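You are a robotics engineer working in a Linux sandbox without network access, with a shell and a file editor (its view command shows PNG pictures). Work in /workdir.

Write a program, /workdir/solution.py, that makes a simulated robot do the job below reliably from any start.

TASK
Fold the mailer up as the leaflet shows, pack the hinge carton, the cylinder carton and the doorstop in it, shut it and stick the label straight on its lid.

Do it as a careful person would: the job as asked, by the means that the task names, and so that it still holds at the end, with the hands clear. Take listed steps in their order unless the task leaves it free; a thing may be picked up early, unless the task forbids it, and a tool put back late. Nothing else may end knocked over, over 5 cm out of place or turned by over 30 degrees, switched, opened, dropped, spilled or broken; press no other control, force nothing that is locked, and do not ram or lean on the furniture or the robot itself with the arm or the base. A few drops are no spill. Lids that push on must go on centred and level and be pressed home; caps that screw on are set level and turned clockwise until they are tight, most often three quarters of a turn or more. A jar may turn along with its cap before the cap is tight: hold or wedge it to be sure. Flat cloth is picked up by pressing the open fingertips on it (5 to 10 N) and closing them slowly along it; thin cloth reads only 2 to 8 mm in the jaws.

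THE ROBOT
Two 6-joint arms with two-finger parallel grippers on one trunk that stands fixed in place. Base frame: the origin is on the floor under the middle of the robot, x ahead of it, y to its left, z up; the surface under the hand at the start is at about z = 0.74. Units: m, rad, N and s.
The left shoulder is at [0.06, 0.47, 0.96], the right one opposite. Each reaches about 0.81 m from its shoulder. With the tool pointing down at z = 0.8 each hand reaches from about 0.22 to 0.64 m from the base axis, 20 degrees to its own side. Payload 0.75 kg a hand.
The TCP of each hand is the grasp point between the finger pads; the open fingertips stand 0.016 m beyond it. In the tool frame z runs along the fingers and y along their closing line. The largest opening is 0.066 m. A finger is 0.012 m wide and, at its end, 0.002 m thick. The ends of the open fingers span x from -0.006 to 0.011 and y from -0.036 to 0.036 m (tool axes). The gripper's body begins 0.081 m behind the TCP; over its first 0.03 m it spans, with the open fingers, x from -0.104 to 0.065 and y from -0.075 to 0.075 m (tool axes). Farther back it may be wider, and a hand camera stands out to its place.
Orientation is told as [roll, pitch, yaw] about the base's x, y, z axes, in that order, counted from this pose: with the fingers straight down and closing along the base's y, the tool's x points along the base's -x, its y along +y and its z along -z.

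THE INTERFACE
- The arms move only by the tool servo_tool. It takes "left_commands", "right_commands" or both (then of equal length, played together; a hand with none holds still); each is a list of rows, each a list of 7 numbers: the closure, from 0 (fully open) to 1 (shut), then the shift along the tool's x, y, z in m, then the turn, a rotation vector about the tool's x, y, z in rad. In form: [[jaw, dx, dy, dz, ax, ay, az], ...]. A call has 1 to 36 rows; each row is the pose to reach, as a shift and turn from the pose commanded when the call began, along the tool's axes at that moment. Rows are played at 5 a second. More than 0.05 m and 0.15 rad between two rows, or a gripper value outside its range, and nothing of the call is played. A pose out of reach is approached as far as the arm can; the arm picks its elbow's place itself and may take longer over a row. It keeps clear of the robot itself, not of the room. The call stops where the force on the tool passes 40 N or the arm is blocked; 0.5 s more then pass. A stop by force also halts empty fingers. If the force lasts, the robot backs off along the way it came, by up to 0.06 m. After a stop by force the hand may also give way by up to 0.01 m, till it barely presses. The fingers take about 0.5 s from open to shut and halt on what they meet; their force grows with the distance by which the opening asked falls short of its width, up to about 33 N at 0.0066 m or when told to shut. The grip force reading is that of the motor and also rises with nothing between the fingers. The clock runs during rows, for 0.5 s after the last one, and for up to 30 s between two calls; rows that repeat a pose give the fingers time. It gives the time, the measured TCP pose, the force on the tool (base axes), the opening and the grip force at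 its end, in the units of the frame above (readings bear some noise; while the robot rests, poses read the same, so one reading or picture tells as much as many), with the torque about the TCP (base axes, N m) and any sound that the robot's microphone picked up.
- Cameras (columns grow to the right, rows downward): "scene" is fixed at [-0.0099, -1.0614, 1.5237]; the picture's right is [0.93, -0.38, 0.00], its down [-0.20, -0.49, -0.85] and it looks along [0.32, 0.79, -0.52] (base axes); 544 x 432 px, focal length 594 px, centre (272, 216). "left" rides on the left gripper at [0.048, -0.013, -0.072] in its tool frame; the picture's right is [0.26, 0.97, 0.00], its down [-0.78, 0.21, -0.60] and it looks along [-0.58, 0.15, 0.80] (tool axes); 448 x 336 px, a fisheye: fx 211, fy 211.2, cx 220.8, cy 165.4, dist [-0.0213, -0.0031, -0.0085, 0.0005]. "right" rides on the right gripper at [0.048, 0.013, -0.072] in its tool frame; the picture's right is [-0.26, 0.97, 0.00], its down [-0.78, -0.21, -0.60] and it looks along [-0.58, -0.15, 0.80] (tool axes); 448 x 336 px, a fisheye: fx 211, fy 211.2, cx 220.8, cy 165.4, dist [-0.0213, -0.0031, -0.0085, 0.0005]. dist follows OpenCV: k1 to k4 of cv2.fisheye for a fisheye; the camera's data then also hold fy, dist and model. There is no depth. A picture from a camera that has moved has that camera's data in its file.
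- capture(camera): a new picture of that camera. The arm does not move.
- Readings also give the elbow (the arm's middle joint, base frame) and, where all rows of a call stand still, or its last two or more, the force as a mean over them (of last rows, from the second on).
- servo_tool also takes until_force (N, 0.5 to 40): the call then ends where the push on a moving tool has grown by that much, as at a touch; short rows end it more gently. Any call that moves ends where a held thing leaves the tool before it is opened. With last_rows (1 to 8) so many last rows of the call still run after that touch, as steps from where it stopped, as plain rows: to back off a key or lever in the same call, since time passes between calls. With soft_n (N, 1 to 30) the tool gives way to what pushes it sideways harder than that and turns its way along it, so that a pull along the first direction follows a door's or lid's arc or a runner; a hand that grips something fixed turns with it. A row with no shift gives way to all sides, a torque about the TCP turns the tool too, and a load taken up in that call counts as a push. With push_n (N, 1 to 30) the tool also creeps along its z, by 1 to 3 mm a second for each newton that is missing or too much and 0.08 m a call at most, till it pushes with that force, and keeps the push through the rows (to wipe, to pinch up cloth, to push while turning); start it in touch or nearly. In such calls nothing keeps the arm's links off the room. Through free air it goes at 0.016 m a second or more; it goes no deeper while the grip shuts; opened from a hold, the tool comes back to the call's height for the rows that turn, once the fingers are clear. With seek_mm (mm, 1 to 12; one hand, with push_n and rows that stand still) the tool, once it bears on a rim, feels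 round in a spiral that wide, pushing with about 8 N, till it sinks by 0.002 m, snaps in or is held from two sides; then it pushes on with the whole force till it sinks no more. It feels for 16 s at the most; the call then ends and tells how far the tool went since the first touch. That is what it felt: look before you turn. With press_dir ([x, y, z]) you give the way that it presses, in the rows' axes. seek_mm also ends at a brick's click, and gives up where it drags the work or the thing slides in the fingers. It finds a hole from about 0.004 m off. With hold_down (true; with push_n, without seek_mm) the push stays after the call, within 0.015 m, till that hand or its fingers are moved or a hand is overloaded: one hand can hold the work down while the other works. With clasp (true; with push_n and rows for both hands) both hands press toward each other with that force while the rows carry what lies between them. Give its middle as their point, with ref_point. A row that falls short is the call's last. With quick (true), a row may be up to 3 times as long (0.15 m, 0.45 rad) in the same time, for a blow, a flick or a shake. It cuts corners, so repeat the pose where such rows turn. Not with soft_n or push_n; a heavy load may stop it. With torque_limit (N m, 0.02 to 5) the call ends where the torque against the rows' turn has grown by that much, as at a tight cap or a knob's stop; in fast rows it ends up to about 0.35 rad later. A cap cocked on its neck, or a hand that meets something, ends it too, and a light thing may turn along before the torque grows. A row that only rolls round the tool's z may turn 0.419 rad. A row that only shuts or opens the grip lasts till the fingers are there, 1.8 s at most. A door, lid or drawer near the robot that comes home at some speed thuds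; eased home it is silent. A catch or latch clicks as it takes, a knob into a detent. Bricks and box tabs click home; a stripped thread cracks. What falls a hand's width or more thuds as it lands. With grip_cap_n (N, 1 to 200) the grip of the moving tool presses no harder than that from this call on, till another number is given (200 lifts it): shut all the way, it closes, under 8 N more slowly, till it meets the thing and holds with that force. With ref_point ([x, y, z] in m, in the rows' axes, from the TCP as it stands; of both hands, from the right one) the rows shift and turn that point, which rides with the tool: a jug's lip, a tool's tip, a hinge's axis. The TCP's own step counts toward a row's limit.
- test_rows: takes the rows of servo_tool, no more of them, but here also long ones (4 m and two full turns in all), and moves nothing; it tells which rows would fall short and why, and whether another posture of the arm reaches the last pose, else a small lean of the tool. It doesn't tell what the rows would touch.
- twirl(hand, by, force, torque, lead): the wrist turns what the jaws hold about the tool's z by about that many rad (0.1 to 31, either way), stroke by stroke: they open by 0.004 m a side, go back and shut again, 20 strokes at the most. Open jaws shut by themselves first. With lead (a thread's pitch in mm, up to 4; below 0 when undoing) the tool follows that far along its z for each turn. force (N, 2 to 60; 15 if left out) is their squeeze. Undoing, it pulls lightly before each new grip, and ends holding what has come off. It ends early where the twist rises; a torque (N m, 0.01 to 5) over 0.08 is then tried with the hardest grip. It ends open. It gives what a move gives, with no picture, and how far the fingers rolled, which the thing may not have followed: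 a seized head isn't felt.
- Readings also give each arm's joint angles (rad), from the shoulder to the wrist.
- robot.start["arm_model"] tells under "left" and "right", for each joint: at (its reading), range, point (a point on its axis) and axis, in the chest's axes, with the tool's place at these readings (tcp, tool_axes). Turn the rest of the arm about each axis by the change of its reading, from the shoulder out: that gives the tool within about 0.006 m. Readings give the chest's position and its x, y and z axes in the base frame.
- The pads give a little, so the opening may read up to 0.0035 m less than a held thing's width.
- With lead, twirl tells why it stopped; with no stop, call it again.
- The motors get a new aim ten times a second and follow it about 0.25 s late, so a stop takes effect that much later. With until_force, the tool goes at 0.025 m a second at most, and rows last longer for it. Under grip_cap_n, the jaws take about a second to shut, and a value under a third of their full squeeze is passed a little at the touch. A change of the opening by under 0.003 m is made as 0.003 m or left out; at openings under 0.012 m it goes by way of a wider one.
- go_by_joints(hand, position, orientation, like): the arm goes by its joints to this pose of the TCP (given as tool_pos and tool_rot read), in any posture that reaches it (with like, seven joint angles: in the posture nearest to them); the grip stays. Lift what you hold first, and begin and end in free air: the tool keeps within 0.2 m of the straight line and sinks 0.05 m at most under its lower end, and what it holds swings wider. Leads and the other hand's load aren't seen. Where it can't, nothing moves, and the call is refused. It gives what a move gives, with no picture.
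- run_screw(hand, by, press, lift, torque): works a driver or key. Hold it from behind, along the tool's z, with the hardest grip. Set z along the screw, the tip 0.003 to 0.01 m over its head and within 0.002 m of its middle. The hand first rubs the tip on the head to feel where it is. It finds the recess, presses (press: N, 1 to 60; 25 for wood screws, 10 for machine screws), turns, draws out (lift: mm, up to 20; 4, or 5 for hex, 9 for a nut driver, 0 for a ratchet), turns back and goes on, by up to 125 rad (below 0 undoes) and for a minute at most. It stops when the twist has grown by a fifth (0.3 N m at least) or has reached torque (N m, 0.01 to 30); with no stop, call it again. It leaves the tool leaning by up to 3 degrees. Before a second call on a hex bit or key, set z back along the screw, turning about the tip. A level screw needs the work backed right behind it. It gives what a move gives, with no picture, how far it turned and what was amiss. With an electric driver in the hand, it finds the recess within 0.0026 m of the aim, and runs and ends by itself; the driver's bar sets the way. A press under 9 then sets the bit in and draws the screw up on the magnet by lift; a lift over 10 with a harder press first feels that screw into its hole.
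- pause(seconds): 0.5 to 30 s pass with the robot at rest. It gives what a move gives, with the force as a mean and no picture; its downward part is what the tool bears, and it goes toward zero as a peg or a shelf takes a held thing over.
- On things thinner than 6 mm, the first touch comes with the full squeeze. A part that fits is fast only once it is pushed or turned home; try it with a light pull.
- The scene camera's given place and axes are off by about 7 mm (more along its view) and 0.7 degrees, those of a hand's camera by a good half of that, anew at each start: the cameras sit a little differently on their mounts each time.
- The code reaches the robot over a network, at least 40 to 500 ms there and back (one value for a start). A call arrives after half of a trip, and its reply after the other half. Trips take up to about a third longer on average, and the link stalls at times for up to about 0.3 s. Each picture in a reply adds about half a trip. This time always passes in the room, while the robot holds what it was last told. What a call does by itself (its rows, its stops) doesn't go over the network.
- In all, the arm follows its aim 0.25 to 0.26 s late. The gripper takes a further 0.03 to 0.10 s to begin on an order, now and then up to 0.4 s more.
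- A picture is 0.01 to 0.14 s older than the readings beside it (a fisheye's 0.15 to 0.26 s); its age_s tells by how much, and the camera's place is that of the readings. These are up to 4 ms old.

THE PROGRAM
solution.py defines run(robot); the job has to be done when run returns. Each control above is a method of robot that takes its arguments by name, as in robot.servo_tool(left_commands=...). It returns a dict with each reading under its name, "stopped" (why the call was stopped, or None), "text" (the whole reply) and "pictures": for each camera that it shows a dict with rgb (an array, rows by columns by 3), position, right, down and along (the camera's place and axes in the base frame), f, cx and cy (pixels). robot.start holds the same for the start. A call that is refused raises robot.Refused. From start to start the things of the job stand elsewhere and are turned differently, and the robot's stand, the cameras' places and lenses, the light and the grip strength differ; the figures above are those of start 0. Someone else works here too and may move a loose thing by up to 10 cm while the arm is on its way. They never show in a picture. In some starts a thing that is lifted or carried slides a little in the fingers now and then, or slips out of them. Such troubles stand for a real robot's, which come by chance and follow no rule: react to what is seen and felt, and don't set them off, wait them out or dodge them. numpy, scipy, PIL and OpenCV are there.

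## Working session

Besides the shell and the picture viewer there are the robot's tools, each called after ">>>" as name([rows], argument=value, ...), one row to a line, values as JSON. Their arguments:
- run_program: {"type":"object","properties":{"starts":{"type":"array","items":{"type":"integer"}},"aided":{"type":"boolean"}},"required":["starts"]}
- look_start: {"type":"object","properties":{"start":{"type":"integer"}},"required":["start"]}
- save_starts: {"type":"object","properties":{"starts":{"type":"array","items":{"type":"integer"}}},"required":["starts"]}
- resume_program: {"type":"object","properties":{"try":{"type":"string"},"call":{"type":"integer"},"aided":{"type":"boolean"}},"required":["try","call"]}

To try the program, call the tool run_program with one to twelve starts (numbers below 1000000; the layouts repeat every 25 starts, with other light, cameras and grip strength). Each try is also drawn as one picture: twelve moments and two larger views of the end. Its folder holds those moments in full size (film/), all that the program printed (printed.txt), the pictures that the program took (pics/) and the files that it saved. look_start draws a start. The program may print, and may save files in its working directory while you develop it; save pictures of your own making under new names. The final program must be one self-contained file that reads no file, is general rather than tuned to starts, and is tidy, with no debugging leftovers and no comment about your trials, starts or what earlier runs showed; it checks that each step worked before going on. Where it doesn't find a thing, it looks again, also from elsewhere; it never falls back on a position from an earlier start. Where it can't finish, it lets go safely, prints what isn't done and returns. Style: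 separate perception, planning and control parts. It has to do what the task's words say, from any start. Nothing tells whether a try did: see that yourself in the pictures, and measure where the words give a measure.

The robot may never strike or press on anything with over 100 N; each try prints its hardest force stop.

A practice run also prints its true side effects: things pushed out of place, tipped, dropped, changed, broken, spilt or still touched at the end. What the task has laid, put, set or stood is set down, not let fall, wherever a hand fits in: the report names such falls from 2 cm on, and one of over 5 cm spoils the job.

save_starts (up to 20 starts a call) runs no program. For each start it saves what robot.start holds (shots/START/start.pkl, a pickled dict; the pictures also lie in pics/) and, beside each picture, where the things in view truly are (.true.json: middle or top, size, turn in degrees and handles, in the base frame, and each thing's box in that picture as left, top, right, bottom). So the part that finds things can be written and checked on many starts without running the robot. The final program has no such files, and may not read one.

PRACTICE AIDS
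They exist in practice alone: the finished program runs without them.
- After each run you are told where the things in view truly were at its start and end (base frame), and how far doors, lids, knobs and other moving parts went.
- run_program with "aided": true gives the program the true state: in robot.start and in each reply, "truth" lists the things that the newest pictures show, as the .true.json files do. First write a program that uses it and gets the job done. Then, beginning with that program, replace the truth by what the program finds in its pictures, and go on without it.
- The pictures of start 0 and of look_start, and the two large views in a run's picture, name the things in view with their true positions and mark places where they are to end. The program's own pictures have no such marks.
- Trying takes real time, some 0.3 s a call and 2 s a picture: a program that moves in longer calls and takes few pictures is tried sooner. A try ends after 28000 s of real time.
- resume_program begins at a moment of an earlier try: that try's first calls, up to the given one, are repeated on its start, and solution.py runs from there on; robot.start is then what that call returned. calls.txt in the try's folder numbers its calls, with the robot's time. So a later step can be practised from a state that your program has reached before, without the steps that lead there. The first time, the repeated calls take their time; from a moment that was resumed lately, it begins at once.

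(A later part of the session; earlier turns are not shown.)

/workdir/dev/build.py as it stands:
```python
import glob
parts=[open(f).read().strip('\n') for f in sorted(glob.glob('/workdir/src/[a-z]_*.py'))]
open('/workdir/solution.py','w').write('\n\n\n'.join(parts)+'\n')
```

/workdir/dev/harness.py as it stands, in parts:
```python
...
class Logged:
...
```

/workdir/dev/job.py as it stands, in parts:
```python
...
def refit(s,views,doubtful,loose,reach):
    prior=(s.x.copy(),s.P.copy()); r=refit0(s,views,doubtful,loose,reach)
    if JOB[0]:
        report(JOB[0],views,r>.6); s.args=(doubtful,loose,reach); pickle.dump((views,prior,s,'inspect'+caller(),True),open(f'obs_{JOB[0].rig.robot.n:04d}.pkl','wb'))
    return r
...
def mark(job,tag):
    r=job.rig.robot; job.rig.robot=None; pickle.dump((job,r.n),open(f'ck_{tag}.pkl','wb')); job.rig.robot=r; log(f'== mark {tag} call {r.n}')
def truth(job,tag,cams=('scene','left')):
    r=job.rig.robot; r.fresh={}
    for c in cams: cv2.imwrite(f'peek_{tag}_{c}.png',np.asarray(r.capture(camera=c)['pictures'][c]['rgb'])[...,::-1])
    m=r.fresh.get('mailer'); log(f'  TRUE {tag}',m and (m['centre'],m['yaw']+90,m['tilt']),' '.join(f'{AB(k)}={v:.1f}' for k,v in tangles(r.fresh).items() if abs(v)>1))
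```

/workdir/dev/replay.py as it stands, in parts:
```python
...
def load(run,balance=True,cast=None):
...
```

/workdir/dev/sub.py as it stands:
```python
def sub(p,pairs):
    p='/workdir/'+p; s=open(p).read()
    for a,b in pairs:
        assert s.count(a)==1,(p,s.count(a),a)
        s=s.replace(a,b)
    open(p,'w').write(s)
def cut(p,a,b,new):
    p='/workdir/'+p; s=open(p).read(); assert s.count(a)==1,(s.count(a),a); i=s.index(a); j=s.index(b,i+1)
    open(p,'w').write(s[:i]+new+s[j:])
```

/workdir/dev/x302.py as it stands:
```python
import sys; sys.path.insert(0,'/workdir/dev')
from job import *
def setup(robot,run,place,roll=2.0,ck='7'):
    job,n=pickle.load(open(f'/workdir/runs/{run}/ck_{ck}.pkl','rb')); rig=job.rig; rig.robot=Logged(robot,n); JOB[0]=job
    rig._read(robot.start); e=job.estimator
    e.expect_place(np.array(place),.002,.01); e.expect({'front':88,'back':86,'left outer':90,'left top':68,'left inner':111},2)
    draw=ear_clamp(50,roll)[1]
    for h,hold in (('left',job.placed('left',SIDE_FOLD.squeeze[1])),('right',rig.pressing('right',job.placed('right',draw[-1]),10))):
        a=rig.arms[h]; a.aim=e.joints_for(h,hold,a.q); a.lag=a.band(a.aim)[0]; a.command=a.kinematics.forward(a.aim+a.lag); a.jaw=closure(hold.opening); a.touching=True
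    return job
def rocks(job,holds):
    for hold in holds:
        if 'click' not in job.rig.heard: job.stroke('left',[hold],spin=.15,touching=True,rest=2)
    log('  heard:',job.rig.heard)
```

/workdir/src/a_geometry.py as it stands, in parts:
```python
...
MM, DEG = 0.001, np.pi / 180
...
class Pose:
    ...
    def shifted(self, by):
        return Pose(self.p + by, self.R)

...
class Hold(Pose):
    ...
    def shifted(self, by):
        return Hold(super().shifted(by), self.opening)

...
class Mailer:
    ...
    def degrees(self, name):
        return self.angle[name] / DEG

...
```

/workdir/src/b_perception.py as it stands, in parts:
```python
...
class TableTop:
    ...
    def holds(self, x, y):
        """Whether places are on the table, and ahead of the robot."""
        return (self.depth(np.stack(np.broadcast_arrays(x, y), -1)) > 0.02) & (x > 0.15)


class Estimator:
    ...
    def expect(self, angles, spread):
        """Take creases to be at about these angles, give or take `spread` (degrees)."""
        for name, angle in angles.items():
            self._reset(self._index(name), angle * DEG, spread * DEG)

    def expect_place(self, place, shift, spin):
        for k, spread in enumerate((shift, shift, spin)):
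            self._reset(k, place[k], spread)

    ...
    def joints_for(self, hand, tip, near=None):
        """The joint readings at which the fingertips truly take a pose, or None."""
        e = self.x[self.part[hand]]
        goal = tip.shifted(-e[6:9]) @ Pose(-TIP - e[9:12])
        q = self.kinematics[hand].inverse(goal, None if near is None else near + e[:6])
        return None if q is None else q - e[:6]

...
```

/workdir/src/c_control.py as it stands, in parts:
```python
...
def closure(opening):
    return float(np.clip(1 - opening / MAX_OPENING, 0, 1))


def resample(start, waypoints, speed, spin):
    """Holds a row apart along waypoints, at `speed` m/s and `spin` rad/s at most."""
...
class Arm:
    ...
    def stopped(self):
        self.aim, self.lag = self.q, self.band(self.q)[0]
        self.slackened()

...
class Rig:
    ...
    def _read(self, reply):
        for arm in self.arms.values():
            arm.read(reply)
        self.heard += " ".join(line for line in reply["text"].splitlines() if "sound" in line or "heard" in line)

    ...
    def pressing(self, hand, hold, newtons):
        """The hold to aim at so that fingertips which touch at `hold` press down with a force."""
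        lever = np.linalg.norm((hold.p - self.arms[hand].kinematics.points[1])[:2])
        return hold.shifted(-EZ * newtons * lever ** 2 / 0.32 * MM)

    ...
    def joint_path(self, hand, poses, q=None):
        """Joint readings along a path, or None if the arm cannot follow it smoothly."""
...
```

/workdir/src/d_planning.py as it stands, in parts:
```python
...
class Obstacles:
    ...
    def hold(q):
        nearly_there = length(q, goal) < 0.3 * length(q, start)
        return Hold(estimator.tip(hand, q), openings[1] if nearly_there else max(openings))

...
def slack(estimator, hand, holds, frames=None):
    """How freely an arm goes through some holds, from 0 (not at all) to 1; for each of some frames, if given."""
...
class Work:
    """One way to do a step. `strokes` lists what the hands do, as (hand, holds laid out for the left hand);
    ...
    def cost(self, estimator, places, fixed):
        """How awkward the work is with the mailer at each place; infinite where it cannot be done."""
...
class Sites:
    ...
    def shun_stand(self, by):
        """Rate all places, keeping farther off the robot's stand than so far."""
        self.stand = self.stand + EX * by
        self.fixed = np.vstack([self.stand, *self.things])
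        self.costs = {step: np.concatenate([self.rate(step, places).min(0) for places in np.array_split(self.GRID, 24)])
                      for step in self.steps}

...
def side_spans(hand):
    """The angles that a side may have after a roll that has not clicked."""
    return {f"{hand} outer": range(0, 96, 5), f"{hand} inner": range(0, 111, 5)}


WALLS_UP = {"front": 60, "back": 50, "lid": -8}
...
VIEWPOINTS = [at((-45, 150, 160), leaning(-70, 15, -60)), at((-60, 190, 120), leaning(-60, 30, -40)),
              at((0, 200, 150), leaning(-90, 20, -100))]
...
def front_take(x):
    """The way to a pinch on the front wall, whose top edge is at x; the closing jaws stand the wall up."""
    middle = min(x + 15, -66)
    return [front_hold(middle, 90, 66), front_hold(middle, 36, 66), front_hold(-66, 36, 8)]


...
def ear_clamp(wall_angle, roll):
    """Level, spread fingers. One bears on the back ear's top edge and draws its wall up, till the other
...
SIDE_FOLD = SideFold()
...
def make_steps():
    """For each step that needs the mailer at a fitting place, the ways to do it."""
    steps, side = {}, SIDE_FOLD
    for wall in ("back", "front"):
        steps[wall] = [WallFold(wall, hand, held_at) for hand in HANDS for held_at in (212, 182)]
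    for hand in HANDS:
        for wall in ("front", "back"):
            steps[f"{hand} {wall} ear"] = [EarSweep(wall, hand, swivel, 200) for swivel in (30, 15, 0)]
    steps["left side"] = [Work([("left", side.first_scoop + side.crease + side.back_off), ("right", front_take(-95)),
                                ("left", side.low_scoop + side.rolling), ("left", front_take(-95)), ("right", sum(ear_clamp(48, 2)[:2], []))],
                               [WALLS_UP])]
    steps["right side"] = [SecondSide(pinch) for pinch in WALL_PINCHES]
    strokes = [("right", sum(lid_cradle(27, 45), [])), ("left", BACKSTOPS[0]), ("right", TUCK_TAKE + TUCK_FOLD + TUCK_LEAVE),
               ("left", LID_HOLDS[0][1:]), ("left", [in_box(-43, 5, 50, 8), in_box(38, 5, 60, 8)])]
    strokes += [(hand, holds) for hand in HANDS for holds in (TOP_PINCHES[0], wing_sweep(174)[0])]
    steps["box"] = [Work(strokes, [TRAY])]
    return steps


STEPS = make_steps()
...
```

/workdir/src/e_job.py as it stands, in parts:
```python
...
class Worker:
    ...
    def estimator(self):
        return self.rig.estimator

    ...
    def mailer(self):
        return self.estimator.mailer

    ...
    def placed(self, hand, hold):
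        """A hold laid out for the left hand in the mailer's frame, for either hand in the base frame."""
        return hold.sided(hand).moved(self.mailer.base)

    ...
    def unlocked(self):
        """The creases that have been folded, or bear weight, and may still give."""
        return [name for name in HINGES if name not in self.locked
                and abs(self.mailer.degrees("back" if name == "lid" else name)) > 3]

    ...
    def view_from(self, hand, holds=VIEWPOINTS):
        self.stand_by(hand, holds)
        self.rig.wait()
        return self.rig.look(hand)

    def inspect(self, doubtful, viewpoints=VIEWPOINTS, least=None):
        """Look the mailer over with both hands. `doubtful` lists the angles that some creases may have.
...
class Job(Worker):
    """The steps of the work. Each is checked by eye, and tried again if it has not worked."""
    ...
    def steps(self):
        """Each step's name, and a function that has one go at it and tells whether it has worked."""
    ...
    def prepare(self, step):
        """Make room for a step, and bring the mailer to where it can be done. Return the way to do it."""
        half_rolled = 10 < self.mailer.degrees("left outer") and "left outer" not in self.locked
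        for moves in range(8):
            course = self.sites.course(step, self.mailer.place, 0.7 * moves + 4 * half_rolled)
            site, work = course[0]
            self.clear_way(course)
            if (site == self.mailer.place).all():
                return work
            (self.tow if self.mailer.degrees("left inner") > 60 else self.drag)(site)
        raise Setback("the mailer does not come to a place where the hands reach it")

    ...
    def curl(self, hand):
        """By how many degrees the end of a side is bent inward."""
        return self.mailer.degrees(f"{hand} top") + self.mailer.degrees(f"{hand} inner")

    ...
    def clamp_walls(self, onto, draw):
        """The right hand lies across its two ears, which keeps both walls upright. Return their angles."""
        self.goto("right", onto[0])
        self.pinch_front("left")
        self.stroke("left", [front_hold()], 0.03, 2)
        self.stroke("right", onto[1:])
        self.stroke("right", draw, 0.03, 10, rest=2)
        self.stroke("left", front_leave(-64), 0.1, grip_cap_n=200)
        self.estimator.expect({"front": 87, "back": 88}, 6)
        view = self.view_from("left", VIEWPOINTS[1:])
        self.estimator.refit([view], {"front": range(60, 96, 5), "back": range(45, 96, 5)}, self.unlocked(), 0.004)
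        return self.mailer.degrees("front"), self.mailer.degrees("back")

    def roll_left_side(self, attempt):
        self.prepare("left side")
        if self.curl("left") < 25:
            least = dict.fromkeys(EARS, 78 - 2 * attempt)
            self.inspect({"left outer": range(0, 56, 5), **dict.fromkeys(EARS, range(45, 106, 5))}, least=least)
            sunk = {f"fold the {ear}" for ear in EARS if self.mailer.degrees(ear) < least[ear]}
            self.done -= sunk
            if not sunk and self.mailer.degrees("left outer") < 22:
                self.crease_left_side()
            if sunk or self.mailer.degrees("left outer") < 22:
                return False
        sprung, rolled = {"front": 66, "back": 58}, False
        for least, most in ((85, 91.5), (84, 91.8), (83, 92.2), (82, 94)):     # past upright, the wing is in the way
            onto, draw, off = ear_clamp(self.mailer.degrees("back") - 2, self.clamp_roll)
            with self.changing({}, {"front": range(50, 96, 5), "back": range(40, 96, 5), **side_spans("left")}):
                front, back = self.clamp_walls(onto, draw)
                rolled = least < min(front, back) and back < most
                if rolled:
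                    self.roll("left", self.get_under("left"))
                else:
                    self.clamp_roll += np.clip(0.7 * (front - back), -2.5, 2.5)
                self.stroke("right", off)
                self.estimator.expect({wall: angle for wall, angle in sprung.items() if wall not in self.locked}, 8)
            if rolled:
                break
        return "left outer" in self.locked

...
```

```bash
cd /workdir; python - <<'E'
import sys; sys.path.insert(0,'dev')
from sub import *
sub('src/e_job.py',[
('''        self.estimator.expect({"front": 87, "back": 88}, 6)
        view = self.view_from("left", VIEWPOINTS[1:])
        self.estimator.refit([view], {"front": range(60, 96, 5), "back": range(45, 96, 5)}, self.unlocked(), 0.004)
''','''        self.estimator.expect({"front": 87, "back": 88}, 6)
        self.estimator.expect({"lid": -1}, 0.5)         # upright, it does not sag, and so it shows its wall's angle
        view, loose = self.view_from("left", VIEWPOINTS[1:]), [name for name in self.unlocked() if name != "lid"]
        self.estimator.refit([view], {"front": range(60, 96, 5), "back": range(45, 96, 5)}, loose, 0.004)
'''),
('''((85, 91.5), (84, 91.8), (83, 92.2), (82, 94)):     # past upright, the wing is in the way
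''','''((84.5, 90.6), (84, 90.8), (83.5, 91.2), (82, 93)):     # past upright, the wing is in the way
            self.prepare("left side")
'''),
('np.clip(0.7 * (front - back), -2.5, 2.5)','np.clip(0.35 * (front - back), -1.5, 2.5)'),
('0.7 * moves + 4 * half_rolled','0.7 * moves + 1.5 * half_rolled'),
('(self.tow if self.mailer.degrees("left inner") > 60 else self.drag)(site)','(self.tow if "left outer" in self.locked else self.drag)(site)'),
])
sub('src/d_planning.py',[
('''    steps["left side"] = [Work([("left", side.first_scoop + side.crease + side.back_off), ("right", front_take(-95)),
                                ("left", side.low_scoop + side.rolling), ("left", front_take(-95)), ("right", sum(ear_clamp(48, 2)[:2], []))],
                               [WALLS_UP])]
''','''    onto, draw, _ = ear_clamp(48, 1)
    steps["left side"] = [Work([("left", side.first_scoop + side.crease + side.back_off), ("right", front_take(-95)),
                                ("left", side.low_scoop + side.rolling), ("left", front_take(-95)),
                                ("right", onto + [hold.shifted(-EZ * 0.01) for hold in draw])], [WALLS_UP])]
''')])
E
cat > /tmp/rs.py <<'E'
import sys; sys.path.insert(0,'/workdir/dev')
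from job import *
side=SIDE_FOLD
old=Work([("left", side.first_scoop + side.crease + side.back_off), ("right", front_take(-95)),("left", side.low_scoop + side.rolling), ("left", front_take(-95)), ("right", sum(ear_clamp(48, 2)[:2], []))],[WALLS_UP])
for f in sorted(glob.glob('runs/09[57]*/ck_7.pkl')):
    j,n=pickle.load(open(f,'rb')); S=j.sites; G=S.GRID[::3]
    a=old.cost(j.estimator,G,S.fixed); b=STEPS['left side'][0].cost(j.estimator,G,S.fixed)
    P=np.array([[.382+.002,-.005,-15*DEG],[.37,0,-8*DEG],[.362,0,-4*DEG]])
    print(f[5:17],np.isfinite(a).sum(),np.isfinite(b).sum(),'%.2f %.2f'%(a.min(),b.min()),(G[a.argmin()]*[1e3,1e3,57.3]).round(),(G[b.argmin()]*[1e3,1e3,57.3]).round(), old.cost(j.estimator,P,S.fixed),STEPS['left side'][0].cost(j.estimator,P,S.fixed))
E
python /tmp/rs.py
```

```text
095_start126 131 110 0.80 0.89 [355.  55.  -5.] [345.  55.   0.] [inf inf inf] [inf inf inf]
095_start132 233 188 0.24 0.51 [405.  25.  -5.] [405.  40. -10.] [1.9 1.1 1. ] [3.2 2.2 2.6]
095_start135 160 127 1.44 1.46 [405. 100.   0.] [405. 100.  15.] [inf inf inf] [inf inf inf]
095_start136 257 248 0.00 0.00 [395. -65.   0.] [405. -35.   0.] [1.1 0.5 0.4] [1.6 0.8 0.5]
095_start137 276 239 0.08 0.17 [385.  -5.   0.] [405.  25.  -5.] [1.7 0.8 0.5] [2.2 1.3 0.9]
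095_start139 98 84 1.77 1.77 [345.  70.  -5.] [345.  70.  -5.] [inf inf inf] [inf inf inf]
095_start141 289 270 0.00 0.03 [385.  -5.   0.] [405.  25.  -5.] [1.5 0.7 0.4] [2.  1.2 0.7]
095_start142 110 89 1.44 1.54 [365.  85.  -5.] [365.  85.  -5.] [inf inf inf] [inf inf inf]
095_start144 297 265 0.00 0.03 [405.  25.  -5.] [405.  40.   5.] [1.6 0.4 0.1] [1.6 0.4 0.2]
095_start145 149 131 0.88 0.91 [355.  55.  -5.] [355.  55.  -5.] [inf inf inf] [inf inf inf]
095_start148 147 100 0.47 0.63 [405.  70.  10.] [405.  70.  10.] [inf inf inf] [inf inf inf]
097_start302 291 257 0.00 0.03 [405.  25.  -5.] [405.  40.   5.] [1.2 0.5 0.3] [1.7 0.9 1. ]
```

```bash
cd /workdir; cat > /tmp/rs.py <<'E'
import sys; sys.path.insert(0,'/workdir/dev')
from job import *
j,n=pickle.load(open('runs/097_start302/ck_7.pkl','rb')); S=j.sites; e=j.estimator
for x in (.352,.365,.378,.39):
  for yaw in (-5,-10,-14,-18):
    P=np.array([[x,-.004,yaw*DEG]]); e.expect_place(P[0],.001,.001); out=[]
    for roll in (-2,.5,3,5):
        onto,draw,off=ear_clamp(56,roll)
        hs=[j.placed('right',h) for h in onto]+[j.rig.pressing('right',j.placed('right',h),10) for h in draw]
        q=e.joints_for('right',hs[0]); p=j.rig.joint_path('right',resample(hs[0],hs[1:],.03,.55),q) if q is not None else None
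        out.append('X' if p is None else '%.2f'%slack(e,'right',hs))
    print(x,yaw,STEPS['left side'][0].cost(e,P,S.fixed),out, None if p is None else np.round(p[-1]*57.3))
print(np.round(e.kinematics['right'].limits.T*57.3))
E
python /tmp/rs.py; grep -n "def joints_for" -A14 src/b_perception.py; grep -n "def postures" -A12 src/b_perception.py; grep -n "def solve\|def inverse\|def postures" -A26 src/a_geometry.py | sed -n 28,100p
```

```text
0.352 -5 [1.] ['0.24', '0.42', '0.59', '0.73'] [  36.   43.  122.  125.   65. -162.]
0.352 -10 [2.] ['0.03', '0.21', '0.38', '0.52'] [  39.   42.  126.  134.   66. -166.]
0.352 -14 [3.1] ['X', '0.07', '0.23', '0.37'] [  42.   41.  129.  142.   67. -169.]
0.352 -18 [inf] ['X', 'X', '0.12', '0.25'] [  46.   41.  131.  150.   67. -171.]
0.365 -5 [0.9] ['0.34', '0.52', '0.70', '0.84'] [  35.   43.  120.  123.   65. -161.]
0.365 -10 [1.4] ['0.12', '0.30', '0.47', '0.61'] [  38.   42.  124.  132.   65. -165.]
0.365 -14 [2.1] ['X', '0.14', '0.31', '0.45'] [  41.   42.  127.  140.   65. -167.]
0.365 -18 [2.8] ['X', '0.02', '0.18', '0.32'] [  44.   41.  129.  148.   66. -170.]
0.378 -5 [1.] ['0.44', '0.62', '0.80', '0.94'] [  34.   44.  118.  121.   64. -159.]
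0.378 -10 [1.] ['0.21', '0.39', '0.57', '0.71'] [  36.   43.  122.  130.   64. -163.]
0.378 -14 [1.7] ['0.05', '0.23', '0.40', '0.54'] [  39.   42.  124.  138.   64. -166.]
0.378 -18 [2.4] ['X', '0.09', '0.25', '0.39'] [  42.   42.  127.  146.   65. -168.]
0.39 -5 [0.8] ['0.54', '0.72', '0.90', '1.00'] [  32.   45.  115.  119.   64. -157.]
0.39 -10 [0.9] ['0.30', '0.48', '0.66', '0.80'] [  35.   43.  119.  128.   63. -161.]
0.39 -14 [1.4] ['0.13', '0.31', '0.48', '0.62'] [  38.   43.  122.  136.   63. -164.]
0.39 -18 [2.] ['X', '0.15', '0.32', '0.46'] [  41.   42.  125.  144.   64. -167.]
[[-175. -104.    2. -175. -105. -175.]
 [ 175.   70.  178.  175.  126.  175.]]
458:    def joints_for(self, hand, tip, near=None):
459-        """The joint readings at which the fingertips truly take a pose, or None."""
460-        e = self.x[self.part[hand]]
461-        goal = tip.shifted(-e[6:9]) @ Pose(-TIP - e[9:12])
462-        q = self.kinematics[hand].inverse(goal, None if near is None else near + e[:6])
463-        return None if q is None else q - e[:6]
464-
465-    def postures(self, hand, p, R):
466-        """As joints_for, for arrays of fingertip poses, whether in reach or not."""
467-        e = self.x[self.part[hand]]
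468-        return self.kinematics[hand].postures(p - e[6:9] - R @ (TIP + e[9:12]), R) - e[:6]
469-
470-    def _mount(self, view):
471-        """A hand camera's pose on its gripper."""
472-        e = self.x[self.part[view.name]]
465:    def postures(self, hand, p, R):
466-        """As joints_for, for arrays of fingertip poses, whether in reach or not."""
467-        e = self.x[self.part[hand]]
468-        return self.kinematics[hand].postures(p - e[6:9] - R @ (TIP + e[9:12]), R) - e[:6]
469-
470-    def _mount(self, view):
471-        """A hand camera's pose on its gripper."""
472-        e = self.x[self.part[view.name]]
473-        told = self.kinematics[view.name].forward(view.joints[view.name]).inverse() @ view.told
474-        return Pose(told.p + e[12:15], turn(e[15:18]) @ told.R)
475-
476-    def place(self, view):
477-        """Set a view's camera pose; return how that pose depends on the state."""
--
182:    def postures(self, p, R):
183-        """Joint angles, with the wrist bent down, for arrays of TCP poses. Out of reach, the elbow is straight."""
184-        upright, points, axes = self.upright
185-        upper, fore, sense = points[2] - points[1], np.linalg.norm(points[4] - points[2]), np.sign(axes[0, 2])
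186-        R = R @ upright.R.T
187-        x, y, z = np.moveaxis(p - R @ (upright.p - points[4]) - points[1], -1, 0)
188-        length, offset, out = np.linalg.norm(upper), np.arctan2(upper[0], upper[2]), np.hypot(x, y)
189-        bend = np.arccos(((out ** 2 + z ** 2 - length ** 2 - fore ** 2) / (2 * length * fore)).clip(-1, 1))
190-        lean = np.arctan2(out, z) - np.arctan2(fore * np.sin(bend), length + fore * np.cos(bend))
191-        c, s = np.cos(lean + bend), np.sin(lean + bend)
192-        forearm = np.stack([c * x / out, c * y / out, -s, -y / out, x / out, 0 * z, s * x / out, s * y / out, c], -1)
193-        M = forearm.reshape(R.shape) @ R
194-        return np.stack([sense * np.arctan2(y, x), lean - offset, bend + offset,
195-                         sense * np.arctan2(M[..., 1, 2], M[..., 0, 2]), np.arccos(M[..., 2, 2].clip(-1, 1)),
196-                         sense * np.arctan2(M[..., 2, 1], -M[..., 2, 0])], -1)
197-
198:    def inverse(self, goal, near=None):
199-        """The joint angles that reach a pose, or None: those next to `near`, else with the wrist bent down."""
200-        q = self.postures(goal.p, goal.R)
201-        if near is not None:
202-            both = [near + wrap(q - near), near + wrap(q * (1, 1, 1, 1, -1, 1) + (0, 0, 0, np.pi, 0, np.pi) - near)]
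203-            q = min(both, key=lambda q: np.abs(q - near).sum())
204-        return q if q[2] > self.STRAIGHT and (self.limits[:, 0] < q).all() and (q < self.limits[:, 1]).all() else None
205-
206-
207-class Lens:
208-    """A pinhole or fisheye camera model; points and rays are in the camera's axes."""
209-
210-    def __init__(self, data):
211-        self.focal = np.array([data["f"], data.get("fy", data["f"])], float)
212-        self.centre = np.array([data["cx"], data["cy"]], float)
213-        self.dist = np.array(data["dist"], float) if data.get("model") == "fisheye" else None
214-
215-    def _stretch(self, angle):
216-        a2 = angle * angle
217-        return 1 + a2 * (self.dist[0] + a2 * (self.dist[1] + a2 * (self.dist[2] + a2 * self.dist[3])))
218-
219-    def project(self, points):
220-        xy, z = points[..., :2], points[..., 2:]
221-        if self.dist is None:
222-            return self.centre + self.focal * xy / np.maximum(z, 1e-3)
223-        radius = np.linalg.norm(xy, axis=-1, keepdims=True) + 1e-12
224-        angle = np.arctan2(radius, z)
```

```bash
cd /workdir; python - <<'E'
import sys; sys.path.insert(0,'dev')
from sub import *
sub('src/e_job.py',[('1.5 * half_rolled','half_rolled'),
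('self.clamp_roll += np.clip(0.35 * (front - back), -1.5, 2.5)','self.clamp_roll = max(self.clamp_roll + np.clip(0.35 * (front - back), -1.5, 2.5), -2)')])
sub('src/d_planning.py',[('ear_clamp(48, 1)','ear_clamp(48, 0.5)')])
E
cat >> dev/x302.py <<'E'
def spy(job):
    st=Job.stroke; S=SIDE_FOLD
    def stroke(s,hand,holds,*a,**k):
        if holds is S.squeeze: mark(s,'sq'); truth(s,'before',('right','scene'))
        st(s,hand,holds,*a,**k)
        if holds is S.squeeze or (len(holds)==1 and any(holds[0] is r for r in S.rock)): truth(s,'rock',('right','scene'))
    Job.stroke=stroke
E
cat > solution.py <<'E'
import sys; sys.path.insert(0,'/workdir/dev')
from x302 import *
def run(robot):
    job,n=pickle.load(open(f'/workdir/runs/097_start302/ck_7.pkl','rb')); rig=job.rig; rig.robot=Logged(robot,301); JOB[0]=job
    rig._read(robot.start); e=job.estimator
    for a in rig.arms.values(): a.touching=False; a.stopped(); a.jaw=closure(a.opening)
    job.sites.shun_stand(0)
    e.expect_place(np.array((.36,-.004,-8*DEG)),.01,.1); e.expect({'front':66,'back':58,'left outer':50,'left top':38,'left inner':68},5)
    job.inspect({"front": range(50, 96, 5), "back": range(40, 96, 5), **side_spans("left")})
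    spy(job)
    print(job.roll_left_side(1)); mark(job,'end')
    print(''.join(l[:170].rstrip()+'\n' for l in open('log.txt') if 'idle' not in l))
E
```

```text
(no output)
```

>>> resume_program(try="096_start302", call=301, aided=true)

```text
start 302: the program ran to its end; ended at 969 s after 86 calls; force stops 0; side effects: none; picture: runs/101_start302/film.png
truly, at the start (base frame, m): mailer middle [0.269, -0.082, 0.741], turned -65.0 degrees; hinge carton middle [0.473, 0.148, 0.749], turned 178.0 degrees; mailer inside top [0.272, -0.08, 0.743], turned -65.0 degrees; cylinder carton middle [0.525, 0.224, 0.75], turned 178.0 degrees; doorstop middle [0.324, 0.415, 0.75], turned 164.0 degrees; label middle [0.458, -0.363, 0.815], turned -69.0 degrees; mailer back wall middle [0.353, -0.043, 0.741], turned to -0.0 degrees (shut 90.0, open 0.0); mailer front wall middle [0.184, -0.121, 0.741], turned to 0.0 degrees (shut 90.0, open 0.0); mailer right outer wall middle [0.325, -0.205, 0.741], turned to 0.0 degrees (shut 90.0, open 0.0); mailer left outer wall middle [0.212, 0.041, 0.741], turned to 0.0 degrees (shut 90.0, open 0.0); mailer left lid wing middle [0.389, 0.1, 0.741], turned to 0.0 degrees (shut 90.0, open 0.0); mailer right back ear middle [0.405, -0.159, 0.741], turned to 0.0 degrees (shut 90.0, open 0.0); mailer left back ear middle [0.299, 0.072, 0.741], turned to 0.0 degrees (shut 90.0, open 0.0); mailer right front ear middle [0.238, -0.236, 0.741], turned to -0.0 degrees (shut 90.0, open 0.0); mailer right wall top middle [0.339, -0.236, 0.741], turned to 0.0 degrees (shut 90.0, open 0.0); mailer lid middle [0.436, -0.005, 0.741], turned to -0.0 degrees (shut 90.0, open 0.0)
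truly, at the end (base frame, m): mailer middle [0.361, 0.004, 0.741], turned -94.0 degrees; hinge carton middle [0.606, 0.313, 0.749], turned -120.0 degrees; mailer inside top [0.365, 0.003, 0.743], turned -94.0 degrees; cylinder carton middle [0.518, 0.418, 0.75], turned -30.0 degrees; label middle [0.458, -0.363, 0.815], turned -69.0 degrees; mailer left inner wall middle [0.37, 0.119, 0.809], turned to 67.7 degrees (shut 90.0, open 0.0); mailer left wall top middle [0.372, 0.147, 0.793], turned to 38.4 degrees (shut 90.0, open 0.0); mailer right front ear middle [0.305, -0.101, 0.779], turned to 72.2 degrees (shut 90.0, open 0.0); mailer left front ear middle [0.322, 0.109, 0.78], turned to 84.5 degrees (shut 90.0, open 0.0); mailer left outer wall middle [0.371, 0.127, 0.766], turned to 50.0 degrees (shut 90.0, open 0.0); mailer right back ear middle [0.406, -0.105, 0.781], turned to 79.3 degrees (shut 90.0, open 0.0); mailer left back ear middle [0.421, 0.102, 0.781], turned to 84.4 degrees (shut 90.0, open 0.0); mailer right wall top middle [0.348, -0.166, 0.742], turned to -0.0 degrees (shut 90.0, open 0.0); mailer right outer wall middle [0.351, -0.131, 0.742], turned to 0.2 degrees (shut 90.0, open 0.0); mailer right lid wing middle [0.474, -0.121, 0.849], turned to 0.7 degrees (shut 90.0, open 0.0); mailer left lid wing middle [0.492, 0.109, 0.849], turned to 1.1 degrees (shut 90.0, open 0.0)
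truly, parts that move: mailer back wall turns from 90 (shut) to 0 (open) degrees: -0 at the start, -0 to 86.5 on the way, 81.5 at the end; mailer front wall turns from 90 (shut) to 0 (open) degrees: 0 at the start, 0 to 89.3 on the way, 86.8 at the end; mailer right outer wall turns from 90 (shut) to 0 (open) degrees: 0 at the start, 0 to 2.6 on the way, 0.2 at the end; mailer left outer wall turns from 90 (shut) to 0 (open) degrees: 0 at the start, 0 to 90.4 on the way, 50 at the end; mailer left lid wing turns from 90 (shut) to 0 (open) degrees: 0 at the start, 0 to 1.1 on the way, 1.1 at the end; mailer right back ear turns from 90 (shut) to 0 (open) degrees: 0 at the start, 0 to 85.1 on the way, 79.3 at the end; mailer left back ear turns from 90 (shut) to 0 (open) degrees: 0 at the start, 0 to 90.1 on the way, 84.4 at the end; mailer right front ear turns from 90 (shut) to 0 (open) degrees: -0 at the start, -0 to 91 on the way, 72.2 at the end
4 r at[  4. -72.  67.] off[14.  2. 16.] o57.4 Fz12
  [320] clamp_walls:565<roll_left_side:584 l 0.70 [363.  -1.  -4.] d[ 1. -4. -1.] f=81 b=81 LfE=90? LbE=85? Lo=52? Ltop=41 Li=64/68 RfE=87/78! RbE=75
  [327] roll_left_side:583 lr 0.61 0.82 [364.  -3.  -4.] d[ 2. -6. -1.] f=66 b=62 LfE=91/84 LbE=84 Lo=52 Ltop=40 Li=68 RfE=84/75! RbE=70/74
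  [330] pinch_front:498<clamp_walls:557 l 0.58 [364.  -3.  -4.] d[ 2. -6. -1.] f=66 b=61 LfE=89/84 LbE=84 Lo=52 Ltop=41? Li=67 RfE=84/75! RbE=70/74
    333 pinch_front:501<clamp_walls:557 l at[-62.  51.  39.] off[ 4. -1.  3.] o2.2 Fz7
    334 clamp_walls:558<roll_left_side:584 l at[-62.  50.  39.] off[-0. -2.  5.] o2.2 Fz6
    336 clamp_walls:560<roll_left_side:584 r at[ -2. -70.  64.] off[ 7.  3. 13.] o57.7 Fz11
  [340] clamp_walls:565<roll_left_side:584 l 0.68 [364.  -3.  -4.] d[ 3. -5.  0.] f=80/88! b=86 LfE=90? LbE=84? Lo=51? Ltop=40 Li=65/68 RfE=84/77! RbE=70/77
  [347] roll_left_side:583 lr 0.59 0.83 [363.  -3.  -4.] d[ 3. -5. -0.] f=66 b=62 LfE=89/84 LbE=83 Lo=52 Ltop=42/38 Li=67 RfE=81/75 RbE=71/76
  [350] pinch_front:498<clamp_walls:557 l 0.66 [363.  -3.  -4.] d[ 3. -5. -0.] f=66 b=62 LfE=88/84 LbE=83 Lo=52 Ltop=43? Li=66 RfE=81/75 RbE=71/76
    353 pinch_front:501<clamp_walls:557 l at[-61.  51.  38.] off[ 5. -1.  2.] o2.2 Fz7
    354 clamp_walls:558<roll_left_side:584 l at[-61.  50.  38.] off[ 1. -2.  4.] o2.2 Fz6
    356 clamp_walls:560<roll_left_side:584 r at[  2. -71.  66.] off[12.  3. 14.] o57.5 Fz13
  [360] clamp_walls:565<roll_left_side:584 l 0.67 [364.  -2.  -4.] d[ 3. -5. -0.] f=80/87 b=83 LfE=88? LbE=83? Lo=51? Ltop=41/38 Li=64/68 RfE=81/76 RbE=71/78
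  [367] roll_left_side:583 lr 0.62 0.83 [363.  -2.  -5.] d[ 2. -5. -1.] f=66 b=61 LfE=90/84 LbE=83 Lo=52 Ltop=40 Li=67 RfE=79/73 RbE=74/78
  [370] pinch_front:498<clamp_walls:557 l 0.65 [363.  -3.  -5.] d[ 2. -6. -1.] f=66 b=61 LfE=88/84 LbE=83 Lo=52 Ltop=40? Li=67 RfE=79/73 RbE=74/78
    373 pinch_front:501<clamp_walls:557 l at[-61.  51.  38.] off[ 5. -1.  2.] o2.2 Fz2
    374 clamp_walls:558<roll_left_side:584 l at[-61.  51.  38.] off[ 1. -1.  3.] o2.2 Fz11
    376 clamp_walls:560<roll_left_side:584 r at[  4. -72.  66.] off[14.  1. 14.] o57.8 Fz12
  [380] clamp_walls:565<roll_left_side:584 l 0.69 [364.  -1.  -5.] d[ 3. -5. -1.] f=80/87 b=81 LfE=88? LbE=83? Lo=51? Ltop=39 Li=65 RfE=79/75 RbE=74/79
  [387] roll_left_side:583 lr 0.66 0.81 [363.  -2.  -5.] d[ 2. -6. -1.] f=66 b=62 LfE=91/84 LbE=83 Lo=52 Ltop=40 Li=67 RfE=79/72 RbE=74/79
== mark end call 387
```

```bash
cd /workdir; python - <<'E'
import sys; sys.path.insert(0,'dev')
from sub import *
sub('src/e_job.py',[
('''                rolled = least < min(front, back) and back < most
''','''                rolled = least < back < most and front > least - (8 if self.curl("left") > 25 else 2)
'''),
('''                else:
                    self.clamp_roll = max(self.clamp_roll + np.clip(0.35 * (front - back), -1.5, 2.5), -2)
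''','''                else:
                    trim = -1 if least < back < most else np.clip(0.35 * (87.5 - back), -1.5, 2.5)
                    self.clamp_roll = np.clip(self.clamp_roll + trim, -2, 6)
''')])
E
sed -i "s/print(''.join(l\[:170\].rstrip()+'\\\\n' for l in open('log.txt') if 'idle' not in l))//" solution.py; tail -3 solution.py; grep -n "def roll_left_side" -A32 src/e_job.py | tail -20
```

```text
    spy(job)
    print(job.roll_left_side(1)); mark(job,'end')
    
581-            self.prepare("left side")
582-            onto, draw, off = ear_clamp(self.mailer.degrees("back") - 2, self.clamp_roll)
583-            with self.changing({}, {"front": range(50, 96, 5), "back": range(40, 96, 5), **side_spans("left")}):
584-                front, back = self.clamp_walls(onto, draw)
585-                rolled = least < back < most and front > least - (8 if self.curl("left") > 25 else 2)
586-                if rolled:
587-                    self.roll("left", self.get_under("left"))
588-                else:
589-                    trim = -1 if least < back < most else np.clip(0.35 * (87.5 - back), -1.5, 2.5)
590-                    self.clamp_roll = np.clip(self.clamp_roll + trim, -2, 6)
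591-                self.stroke("right", off)
592-                self.estimator.expect({wall: angle for wall, angle in sprung.items() if wall not in self.locked}, 8)
593-            if rolled:
594-                break
595-        return "left outer" in self.locked
596-
597-    def roll_right_side(self, attempt):
598-        work, side = self.prepare("right side"), SIDE_FOLD
599-        self.stand_by("right")
600-        with self.changing({}, side_spans("right")):
```

>>> resume_program(try="096_start302", call=301, aided=true)

```text
start 302: the program ran to its end; ended at 974 s after 102 calls; force stops 0; side effects: none; picture: runs/102_start302/film.png
truly, at the start (base frame, m): mailer middle [0.269, -0.082, 0.741], turned -65.0 degrees; hinge carton middle [0.473, 0.148, 0.749], turned 178.0 degrees; mailer inside top [0.272, -0.08, 0.743], turned -65.0 degrees; cylinder carton middle [0.525, 0.224, 0.75], turned 178.0 degrees; doorstop middle [0.324, 0.415, 0.75], turned 164.0 degrees; label middle [0.458, -0.363, 0.815], turned -69.0 degrees; mailer back wall middle [0.353, -0.043, 0.741], turned to -0.0 degrees (shut 90.0, open 0.0); mailer front wall middle [0.184, -0.121, 0.741], turned to 0.0 degrees (shut 90.0, open 0.0); mailer right outer wall middle [0.325, -0.205, 0.741], turned to 0.0 degrees (shut 90.0, open 0.0); mailer left outer wall middle [0.212, 0.041, 0.741], turned to 0.0 degrees (shut 90.0, open 0.0); mailer left lid wing middle [0.389, 0.1, 0.741], turned to 0.0 degrees (shut 90.0, open 0.0); mailer right back ear middle [0.405, -0.159, 0.741], turned to 0.0 degrees (shut 90.0, open 0.0); mailer left back ear middle [0.299, 0.072, 0.741], turned to 0.0 degrees (shut 90.0, open 0.0); mailer right front ear middle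 [0.238, -0.236, 0.741], turned to -0.0 degrees (shut 90.0, open 0.0); mailer right wall top middle [0.339, -0.236, 0.741], turned to 0.0 degrees (shut 90.0, open 0.0); mailer lid middle [0.436, -0.005, 0.741], turned to -0.0 degrees (shut 90.0, open 0.0)
truly, at the end (base frame, m): mailer middle [0.358, 0.005, 0.741], turned -93.0 degrees; hinge carton middle [0.606, 0.313, 0.749], turned -120.0 degrees; mailer inside top [0.362, 0.005, 0.743], turned -93.0 degrees; cylinder carton middle [0.518, 0.418, 0.75], turned -30.0 degrees; label middle [0.458, -0.363, 0.815], turned -69.0 degrees; mailer left inner wall middle [0.363, 0.118, 0.807], turned to 70.3 degrees (shut 90.0, open 0.0); mailer left wall top middle [0.365, 0.147, 0.794], turned to 39.8 degrees (shut 90.0, open 0.0); mailer right front ear middle [0.305, -0.1, 0.779], turned to 74.2 degrees (shut 90.0, open 0.0); mailer left front ear middle [0.316, 0.109, 0.78], turned to 84.5 degrees (shut 90.0, open 0.0); mailer left outer wall middle [0.364, 0.128, 0.766], turned to 51.2 degrees (shut 90.0, open 0.0); mailer left back ear middle [0.414, 0.105, 0.781], turned to 85.1 degrees (shut 90.0, open 0.0); mailer right back ear middle [0.405, -0.104, 0.781], turned to 76.4 degrees (shut 90.0, open 0.0); mailer left lid wing middle [0.483, 0.115, 0.851], turned to 1.1 degrees (shut 90.0, open 0.0); mailer right lid wing middle [0.473, -0.116, 0.851], turned to 0.7 degrees (shut 90.0, open 0.0); mailer right wall top middle [0.35, -0.165, 0.742], turned to -0.1 degrees (shut 90.0, open 0.0); mailer right outer wall middle [0.352, -0.13, 0.742], turned to 0.7 degrees (shut 90.0, open 0.0)
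truly, parts that move: mailer back wall turns from 90 (shut) to 0 (open) degrees: -0 at the start, -0 to 92.1 on the way, 88.9 at the end; mailer front wall turns from 90 (shut) to 0 (open) degrees: 0 at the start, 0 to 89.2 on the way, 68.2 at the end; mailer right outer wall turns from 90 (shut) to 0 (open) degrees: 0 at the start, 0 to 3.1 on the way, 0.7 at the end; mailer left outer wall turns from 90 (shut) to 0 (open) degrees: 0 at the start, 0 to 90.4 on the way, 51.2 at the end; mailer left lid wing turns from 90 (shut) to 0 (open) degrees: 0 at the start, 0 to 1.1 on the way, 1.1 at the end; mailer right back ear turns from 90 (shut) to 0 (open) degrees: 0 at the start, 0 to 87 on the way, 76.4 at the end; mailer left back ear turns from 90 (shut) to 0 (open) degrees: 0 at the start, 0 to 90 on the way, 85.1 at the end; mailer right front ear turns from 90 (shut) to 0 (open) degrees: -0 at the start, -0 to 83.6 on the way, 74.2 at the end
False
```

```bash
cd /workdir; grep -v "idle\|pinch_front" runs/102_start302/log.txt | sed -E 's/<roll_left_side:[0-9]+//' | cut -c1-150 | tail -42
```

```text
    305  r at[ -44. -147.  169.] off[1. 3. 8.] o65.3 Fz-1
  [307]  lr 0.65 0.82 [356.  -2.  -3.] d[ 2. -6. -1.] f=66 b=63 LfE=92/84! LbE=85 Lo=51 Ltop=43/40 Li=67/70 RfE=86/80 RbE=79/76
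    314 clamp_walls:558 l at[-57.  50.  43.] off[ 4. -2.  8.] o2.9 Fz8
    316 clamp_walls:560 r at[  3. -71.  67.] off[13.  2. 15.] o57.5 Fz13
  [320] clamp_walls:565 l 0.70 [365.  -2.  -3.] d[ 3. -6. -0.] f=81 b=82 LfE=90? LbE=85? Lo=51? Ltop=41/39 Li=65/68 RfE=86/78! RbE=79/76
  [327] roll_left_side:583 lr 0.59 0.86 [364.  -1.  -4.] d[ 2. -5. -1.] f=66 b=62 LfE=90/84 LbE=84 Lo=52 Ltop=42/39 Li=67 RfE=82/76 RbE=78
    334 clamp_walls:558 l at[-59.  50.  39.] off[ 2. -2.  5.] o2.2 Fz10
    336 clamp_walls:560 r at[ -6. -69.  63.] off[ 4.  4. 12.] o57.8 Fz9
  [340] clamp_walls:565 l 0.66 [365.  -1.  -4.] d[ 3. -5. -1.] f=75/87! b=92 LfE=89? LbE=84? Lo=51? Ltop=41 Li=65/68 RfE=82/76 RbE=78/81
  [347] roll_left_side:583 lr 0.65 0.83 [364.  -1.  -4.] d[ 2. -5. -1.] f=66 b=61 LfE=89/84 LbE=86 Lo=52 Ltop=42/39 Li=67 RfE=80/75 RbE=80
    354 clamp_walls:558 l at[-60.  50.  39.] off[ 1. -1.  5.] o2.2 Fz8
    356 clamp_walls:560 r at[ -3. -70.  64.] off[ 7.  4. 12.] o57.8 Fz10
  [360] clamp_walls:565 l 0.64 [365.  -1.  -4.] d[ 3. -5. -0.] f=80/87! b=89 LfE=88? LbE=86? Lo=51? Ltop=40 Li=65/68 RfE=80 RbE=80
    362 roll:526 l at[-5. 80. 52.] off[2. 1. 2.] o55.4 Fz3
    363 roll:528 l at[-4. 86. 23.] off[ 3. -0.  3.] o35.8 Fz4
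== mark sq call 363
  TRUE before ([0.362, 0.003, 0.741], -4.0, 0) Li=96.7 Lo=87.6 LfE=89.3 Ltop=54.3 LbE=89.4 RfE=78.2 RbE=82.4 f=86.8 b=89.4
    366 roll:530 l at[-7. 97. 18.] off[ 0. -3.  1.] o8.3 Fz0
  TRUE rock ([0.361, 0.003, 0.742], -3.0, 0) Lo=90.3 Li=117.1 LfE=89.8 Ltop=62.7 LbE=89.8 RfE=79.5 RbE=80.5 f=86.5 b=88.9
    369 roll:533 l at[-6. 99. 19.] off[ 1. -1.  2.] o8.8 Fz3
  TRUE rock ([0.361, 0.003, 0.743], -4.0, 1) Li=113.4 Lo=90.3 LfE=89.9 Ltop=66.5 LbE=89.9 RfE=79.2 RbE=81.1 f=86.5 b=89.4
    372 roll:533 l at[-3. 97. 25.] off[ 4. -2.  8.] o10.0 Fz10
  TRUE rock ([0.363, 0.002, 0.746], -4.0, 2) Li=112.3 Lo=90.4 LfE=90.0 Ltop=67.6 LbE=90.0 RfE=83.6 RbE=87.0 Ro=2.3 f=86.6
    375 roll:533 l at[-8. 97. 17.] off[-1. -3. -0.] o8.9 Fz-7
  TRUE rock ([0.36, 0.003, 0.742], -3.0, 0) Lo=90.4 Li=120.0 LfE=89.9 Ltop=59.6 LbE=89.9 RfE=78.6 RbE=79.2 f=86.5 b=88.9
    378 roll:533 l at[-3. 99. 24.] off[ 4. -1.  7.] o10.1 Fz10
  TRUE rock ([0.362, 0.003, 0.746], -4.0, 2) Li=110.4 Lo=90.4 LfE=90.0 Ltop=69.6 LbE=90.0 RfE=82.3 RbE=85.7 Ro=2.4 f=86.6
    381 roll:533 l at[-8. 98. 20.] off[-1. -2. -1.] o8.2 Fz-7
  TRUE rock ([0.36, 0.004, 0.744], -3.0, 1) Lo=90.4 Li=119.3 LfE=89.9 Ltop=60.3 LbE=89.9 RfE=79.6 RbE=80.3 Ro=1.2 f=86.6 b=89.4
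    384 roll:533 l at[-10.  98.  16.] off[-3. -2. -1.] o10.0 Fz-4
  TRUE rock ([0.359, 0.005, 0.742], -3.0, 0) Lo=90.4 Li=120.5 LfE=89.9 Ltop=58.4 LbE=89.9 RfE=75.8 RbE=76.5 f=86.6 b=89.4
    387 roll:533 l at[ -5. 100.  18.] off[ 2. -0.  3.] o8.6 Fz5
  TRUE rock ([0.361, 0.005, 0.743], -4.0, 1) Li=111.9 Lo=90.3 LfE=89.9 Ltop=68.1 LbE=89.9 RfE=74.8 RbE=79.3 f=86.6 b=89.4
    390 roll:533 l at[ -2. 101.  26.] off[5. 1. 9.] o12.4 Fz11
  TRUE rock ([0.362, 0.004, 0.747], -5.0, 3) Lo=90.4 Li=108.4 LfE=90.0 Ltop=71.8 LbE=90.0 RfE=80.5 RbE=85.7 Ro=3.1 f=86.7
    393 roll:533 l at[-7. 98. 15.] off[-0. -2.  1.] o8.2 Fz-6
  TRUE rock ([0.36, 0.004, 0.742], -3.0, 0) Lo=90.4 Li=119.6 LfE=89.9 Ltop=60.0 LbE=89.9 RfE=76.2 RbE=78.8 f=86.6 b=89.4
  [403] roll_left_side:583 lr 0.62 0.87 [360.  -0.  -3.] d[ 2. -5. -0.] f=66 b=63 lid=-2 LfE=89/84 LbE=85 Lo=52 Ltop=44/40 Li=67/70 RfE=81/74! RbE=78
== mark end call 403
```

```bash
cd /workdir; python - <<'E'
import sys; sys.path.insert(0,'dev')
from sub import *
sub('src/e_job.py',[
('''                rolled = least < back < most and front > least - (8 if self.curl("left") > 25 else 2)
''','''                rolled = least < back < most and (front > least - 2 or self.curl("left") > 25)      # which hides it
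''')])
E
python dev/build.py; cp solution.py tmp/solution_103.py; cat /tmp/mem.py | head -30; python /tmp/mem.py 2>&1 | tail; free -m
```

```text
import sys; sys.path.insert(0,'/workdir/dev')
from replay import *
import tracemalloc, resource
print('import',rss())
job,views=load('095_start132'); print('views',rss())
tracemalloc.start()
def T(name,f):
    tracemalloc.reset_peak(); t=time.process_time(); r=f(); c,p=tracemalloc.get_traced_memory(); print(f'{name}: now {c>>20} peak {p>>20} rss {rss()} max {resource.getrusage(0).ru_maxrss>>10} {time.process_time()-t:.1f}s'); return r
T('blank',lambda:match_blank(views[:7], np.arange(-60, 61, 5) * DEG, within((0.32, 0), 0.32)))
T('fingers',lambda:Estimator(job.estimator.kinematics).fit_fingers([v for v in views if v.name=='left']))
top=T('table',lambda:TableTop(views))
for t in job.things: T(t.name,lambda:t.find(views,top.holds))
T('label',lambda:job.label.find(views,lambda x,y:(x>.2)&(x<.75)&(y>-.65)&(y<-.08)))
T('leaflet',lambda:find_leaflet(views))
S=T('sites',lambda:Sites(job.estimator,STEPS,job.fixed))
c=T('course',lambda:S.course('back',job.mailer.place))
th=job.things[0]
T('park',lambda:parking_place(job.estimator,th,next(grasps(th))[0],lambda p:room_for(c,job.mailer.place,p),top))
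T('labelgrips',lambda:label_grips(job.estimator,job.label,job.mailer.base))
table: now 0 peak 18 rss 225 max 231 0.3s
hinge carton: now 0 peak 32 rss 221 max 247 1.3s
cylinder carton: now 0 peak 33 rss 221 max 263 1.2s
doorstop: now 0 peak 35 rss 233 max 264 0.9s
label: now 0 peak 18 rss 233 max 264 0.9s
leaflet: now 0 peak 18 rss 233 max 264 0.3s
sites: now 17 peak 71 rss 259 max 297 10.5s
course: now 17 peak 17 rss 259 max 297 0.1s
park: now 18 peak 66 rss 265 max 297 0.2s
labelgrips: now 17 peak 17 rss 265 max 297 0.5s
               total        used        free      shared  buff/cache   available
Mem:            3984         389        3519          13         311        3595
Swap:              0           0           0
```

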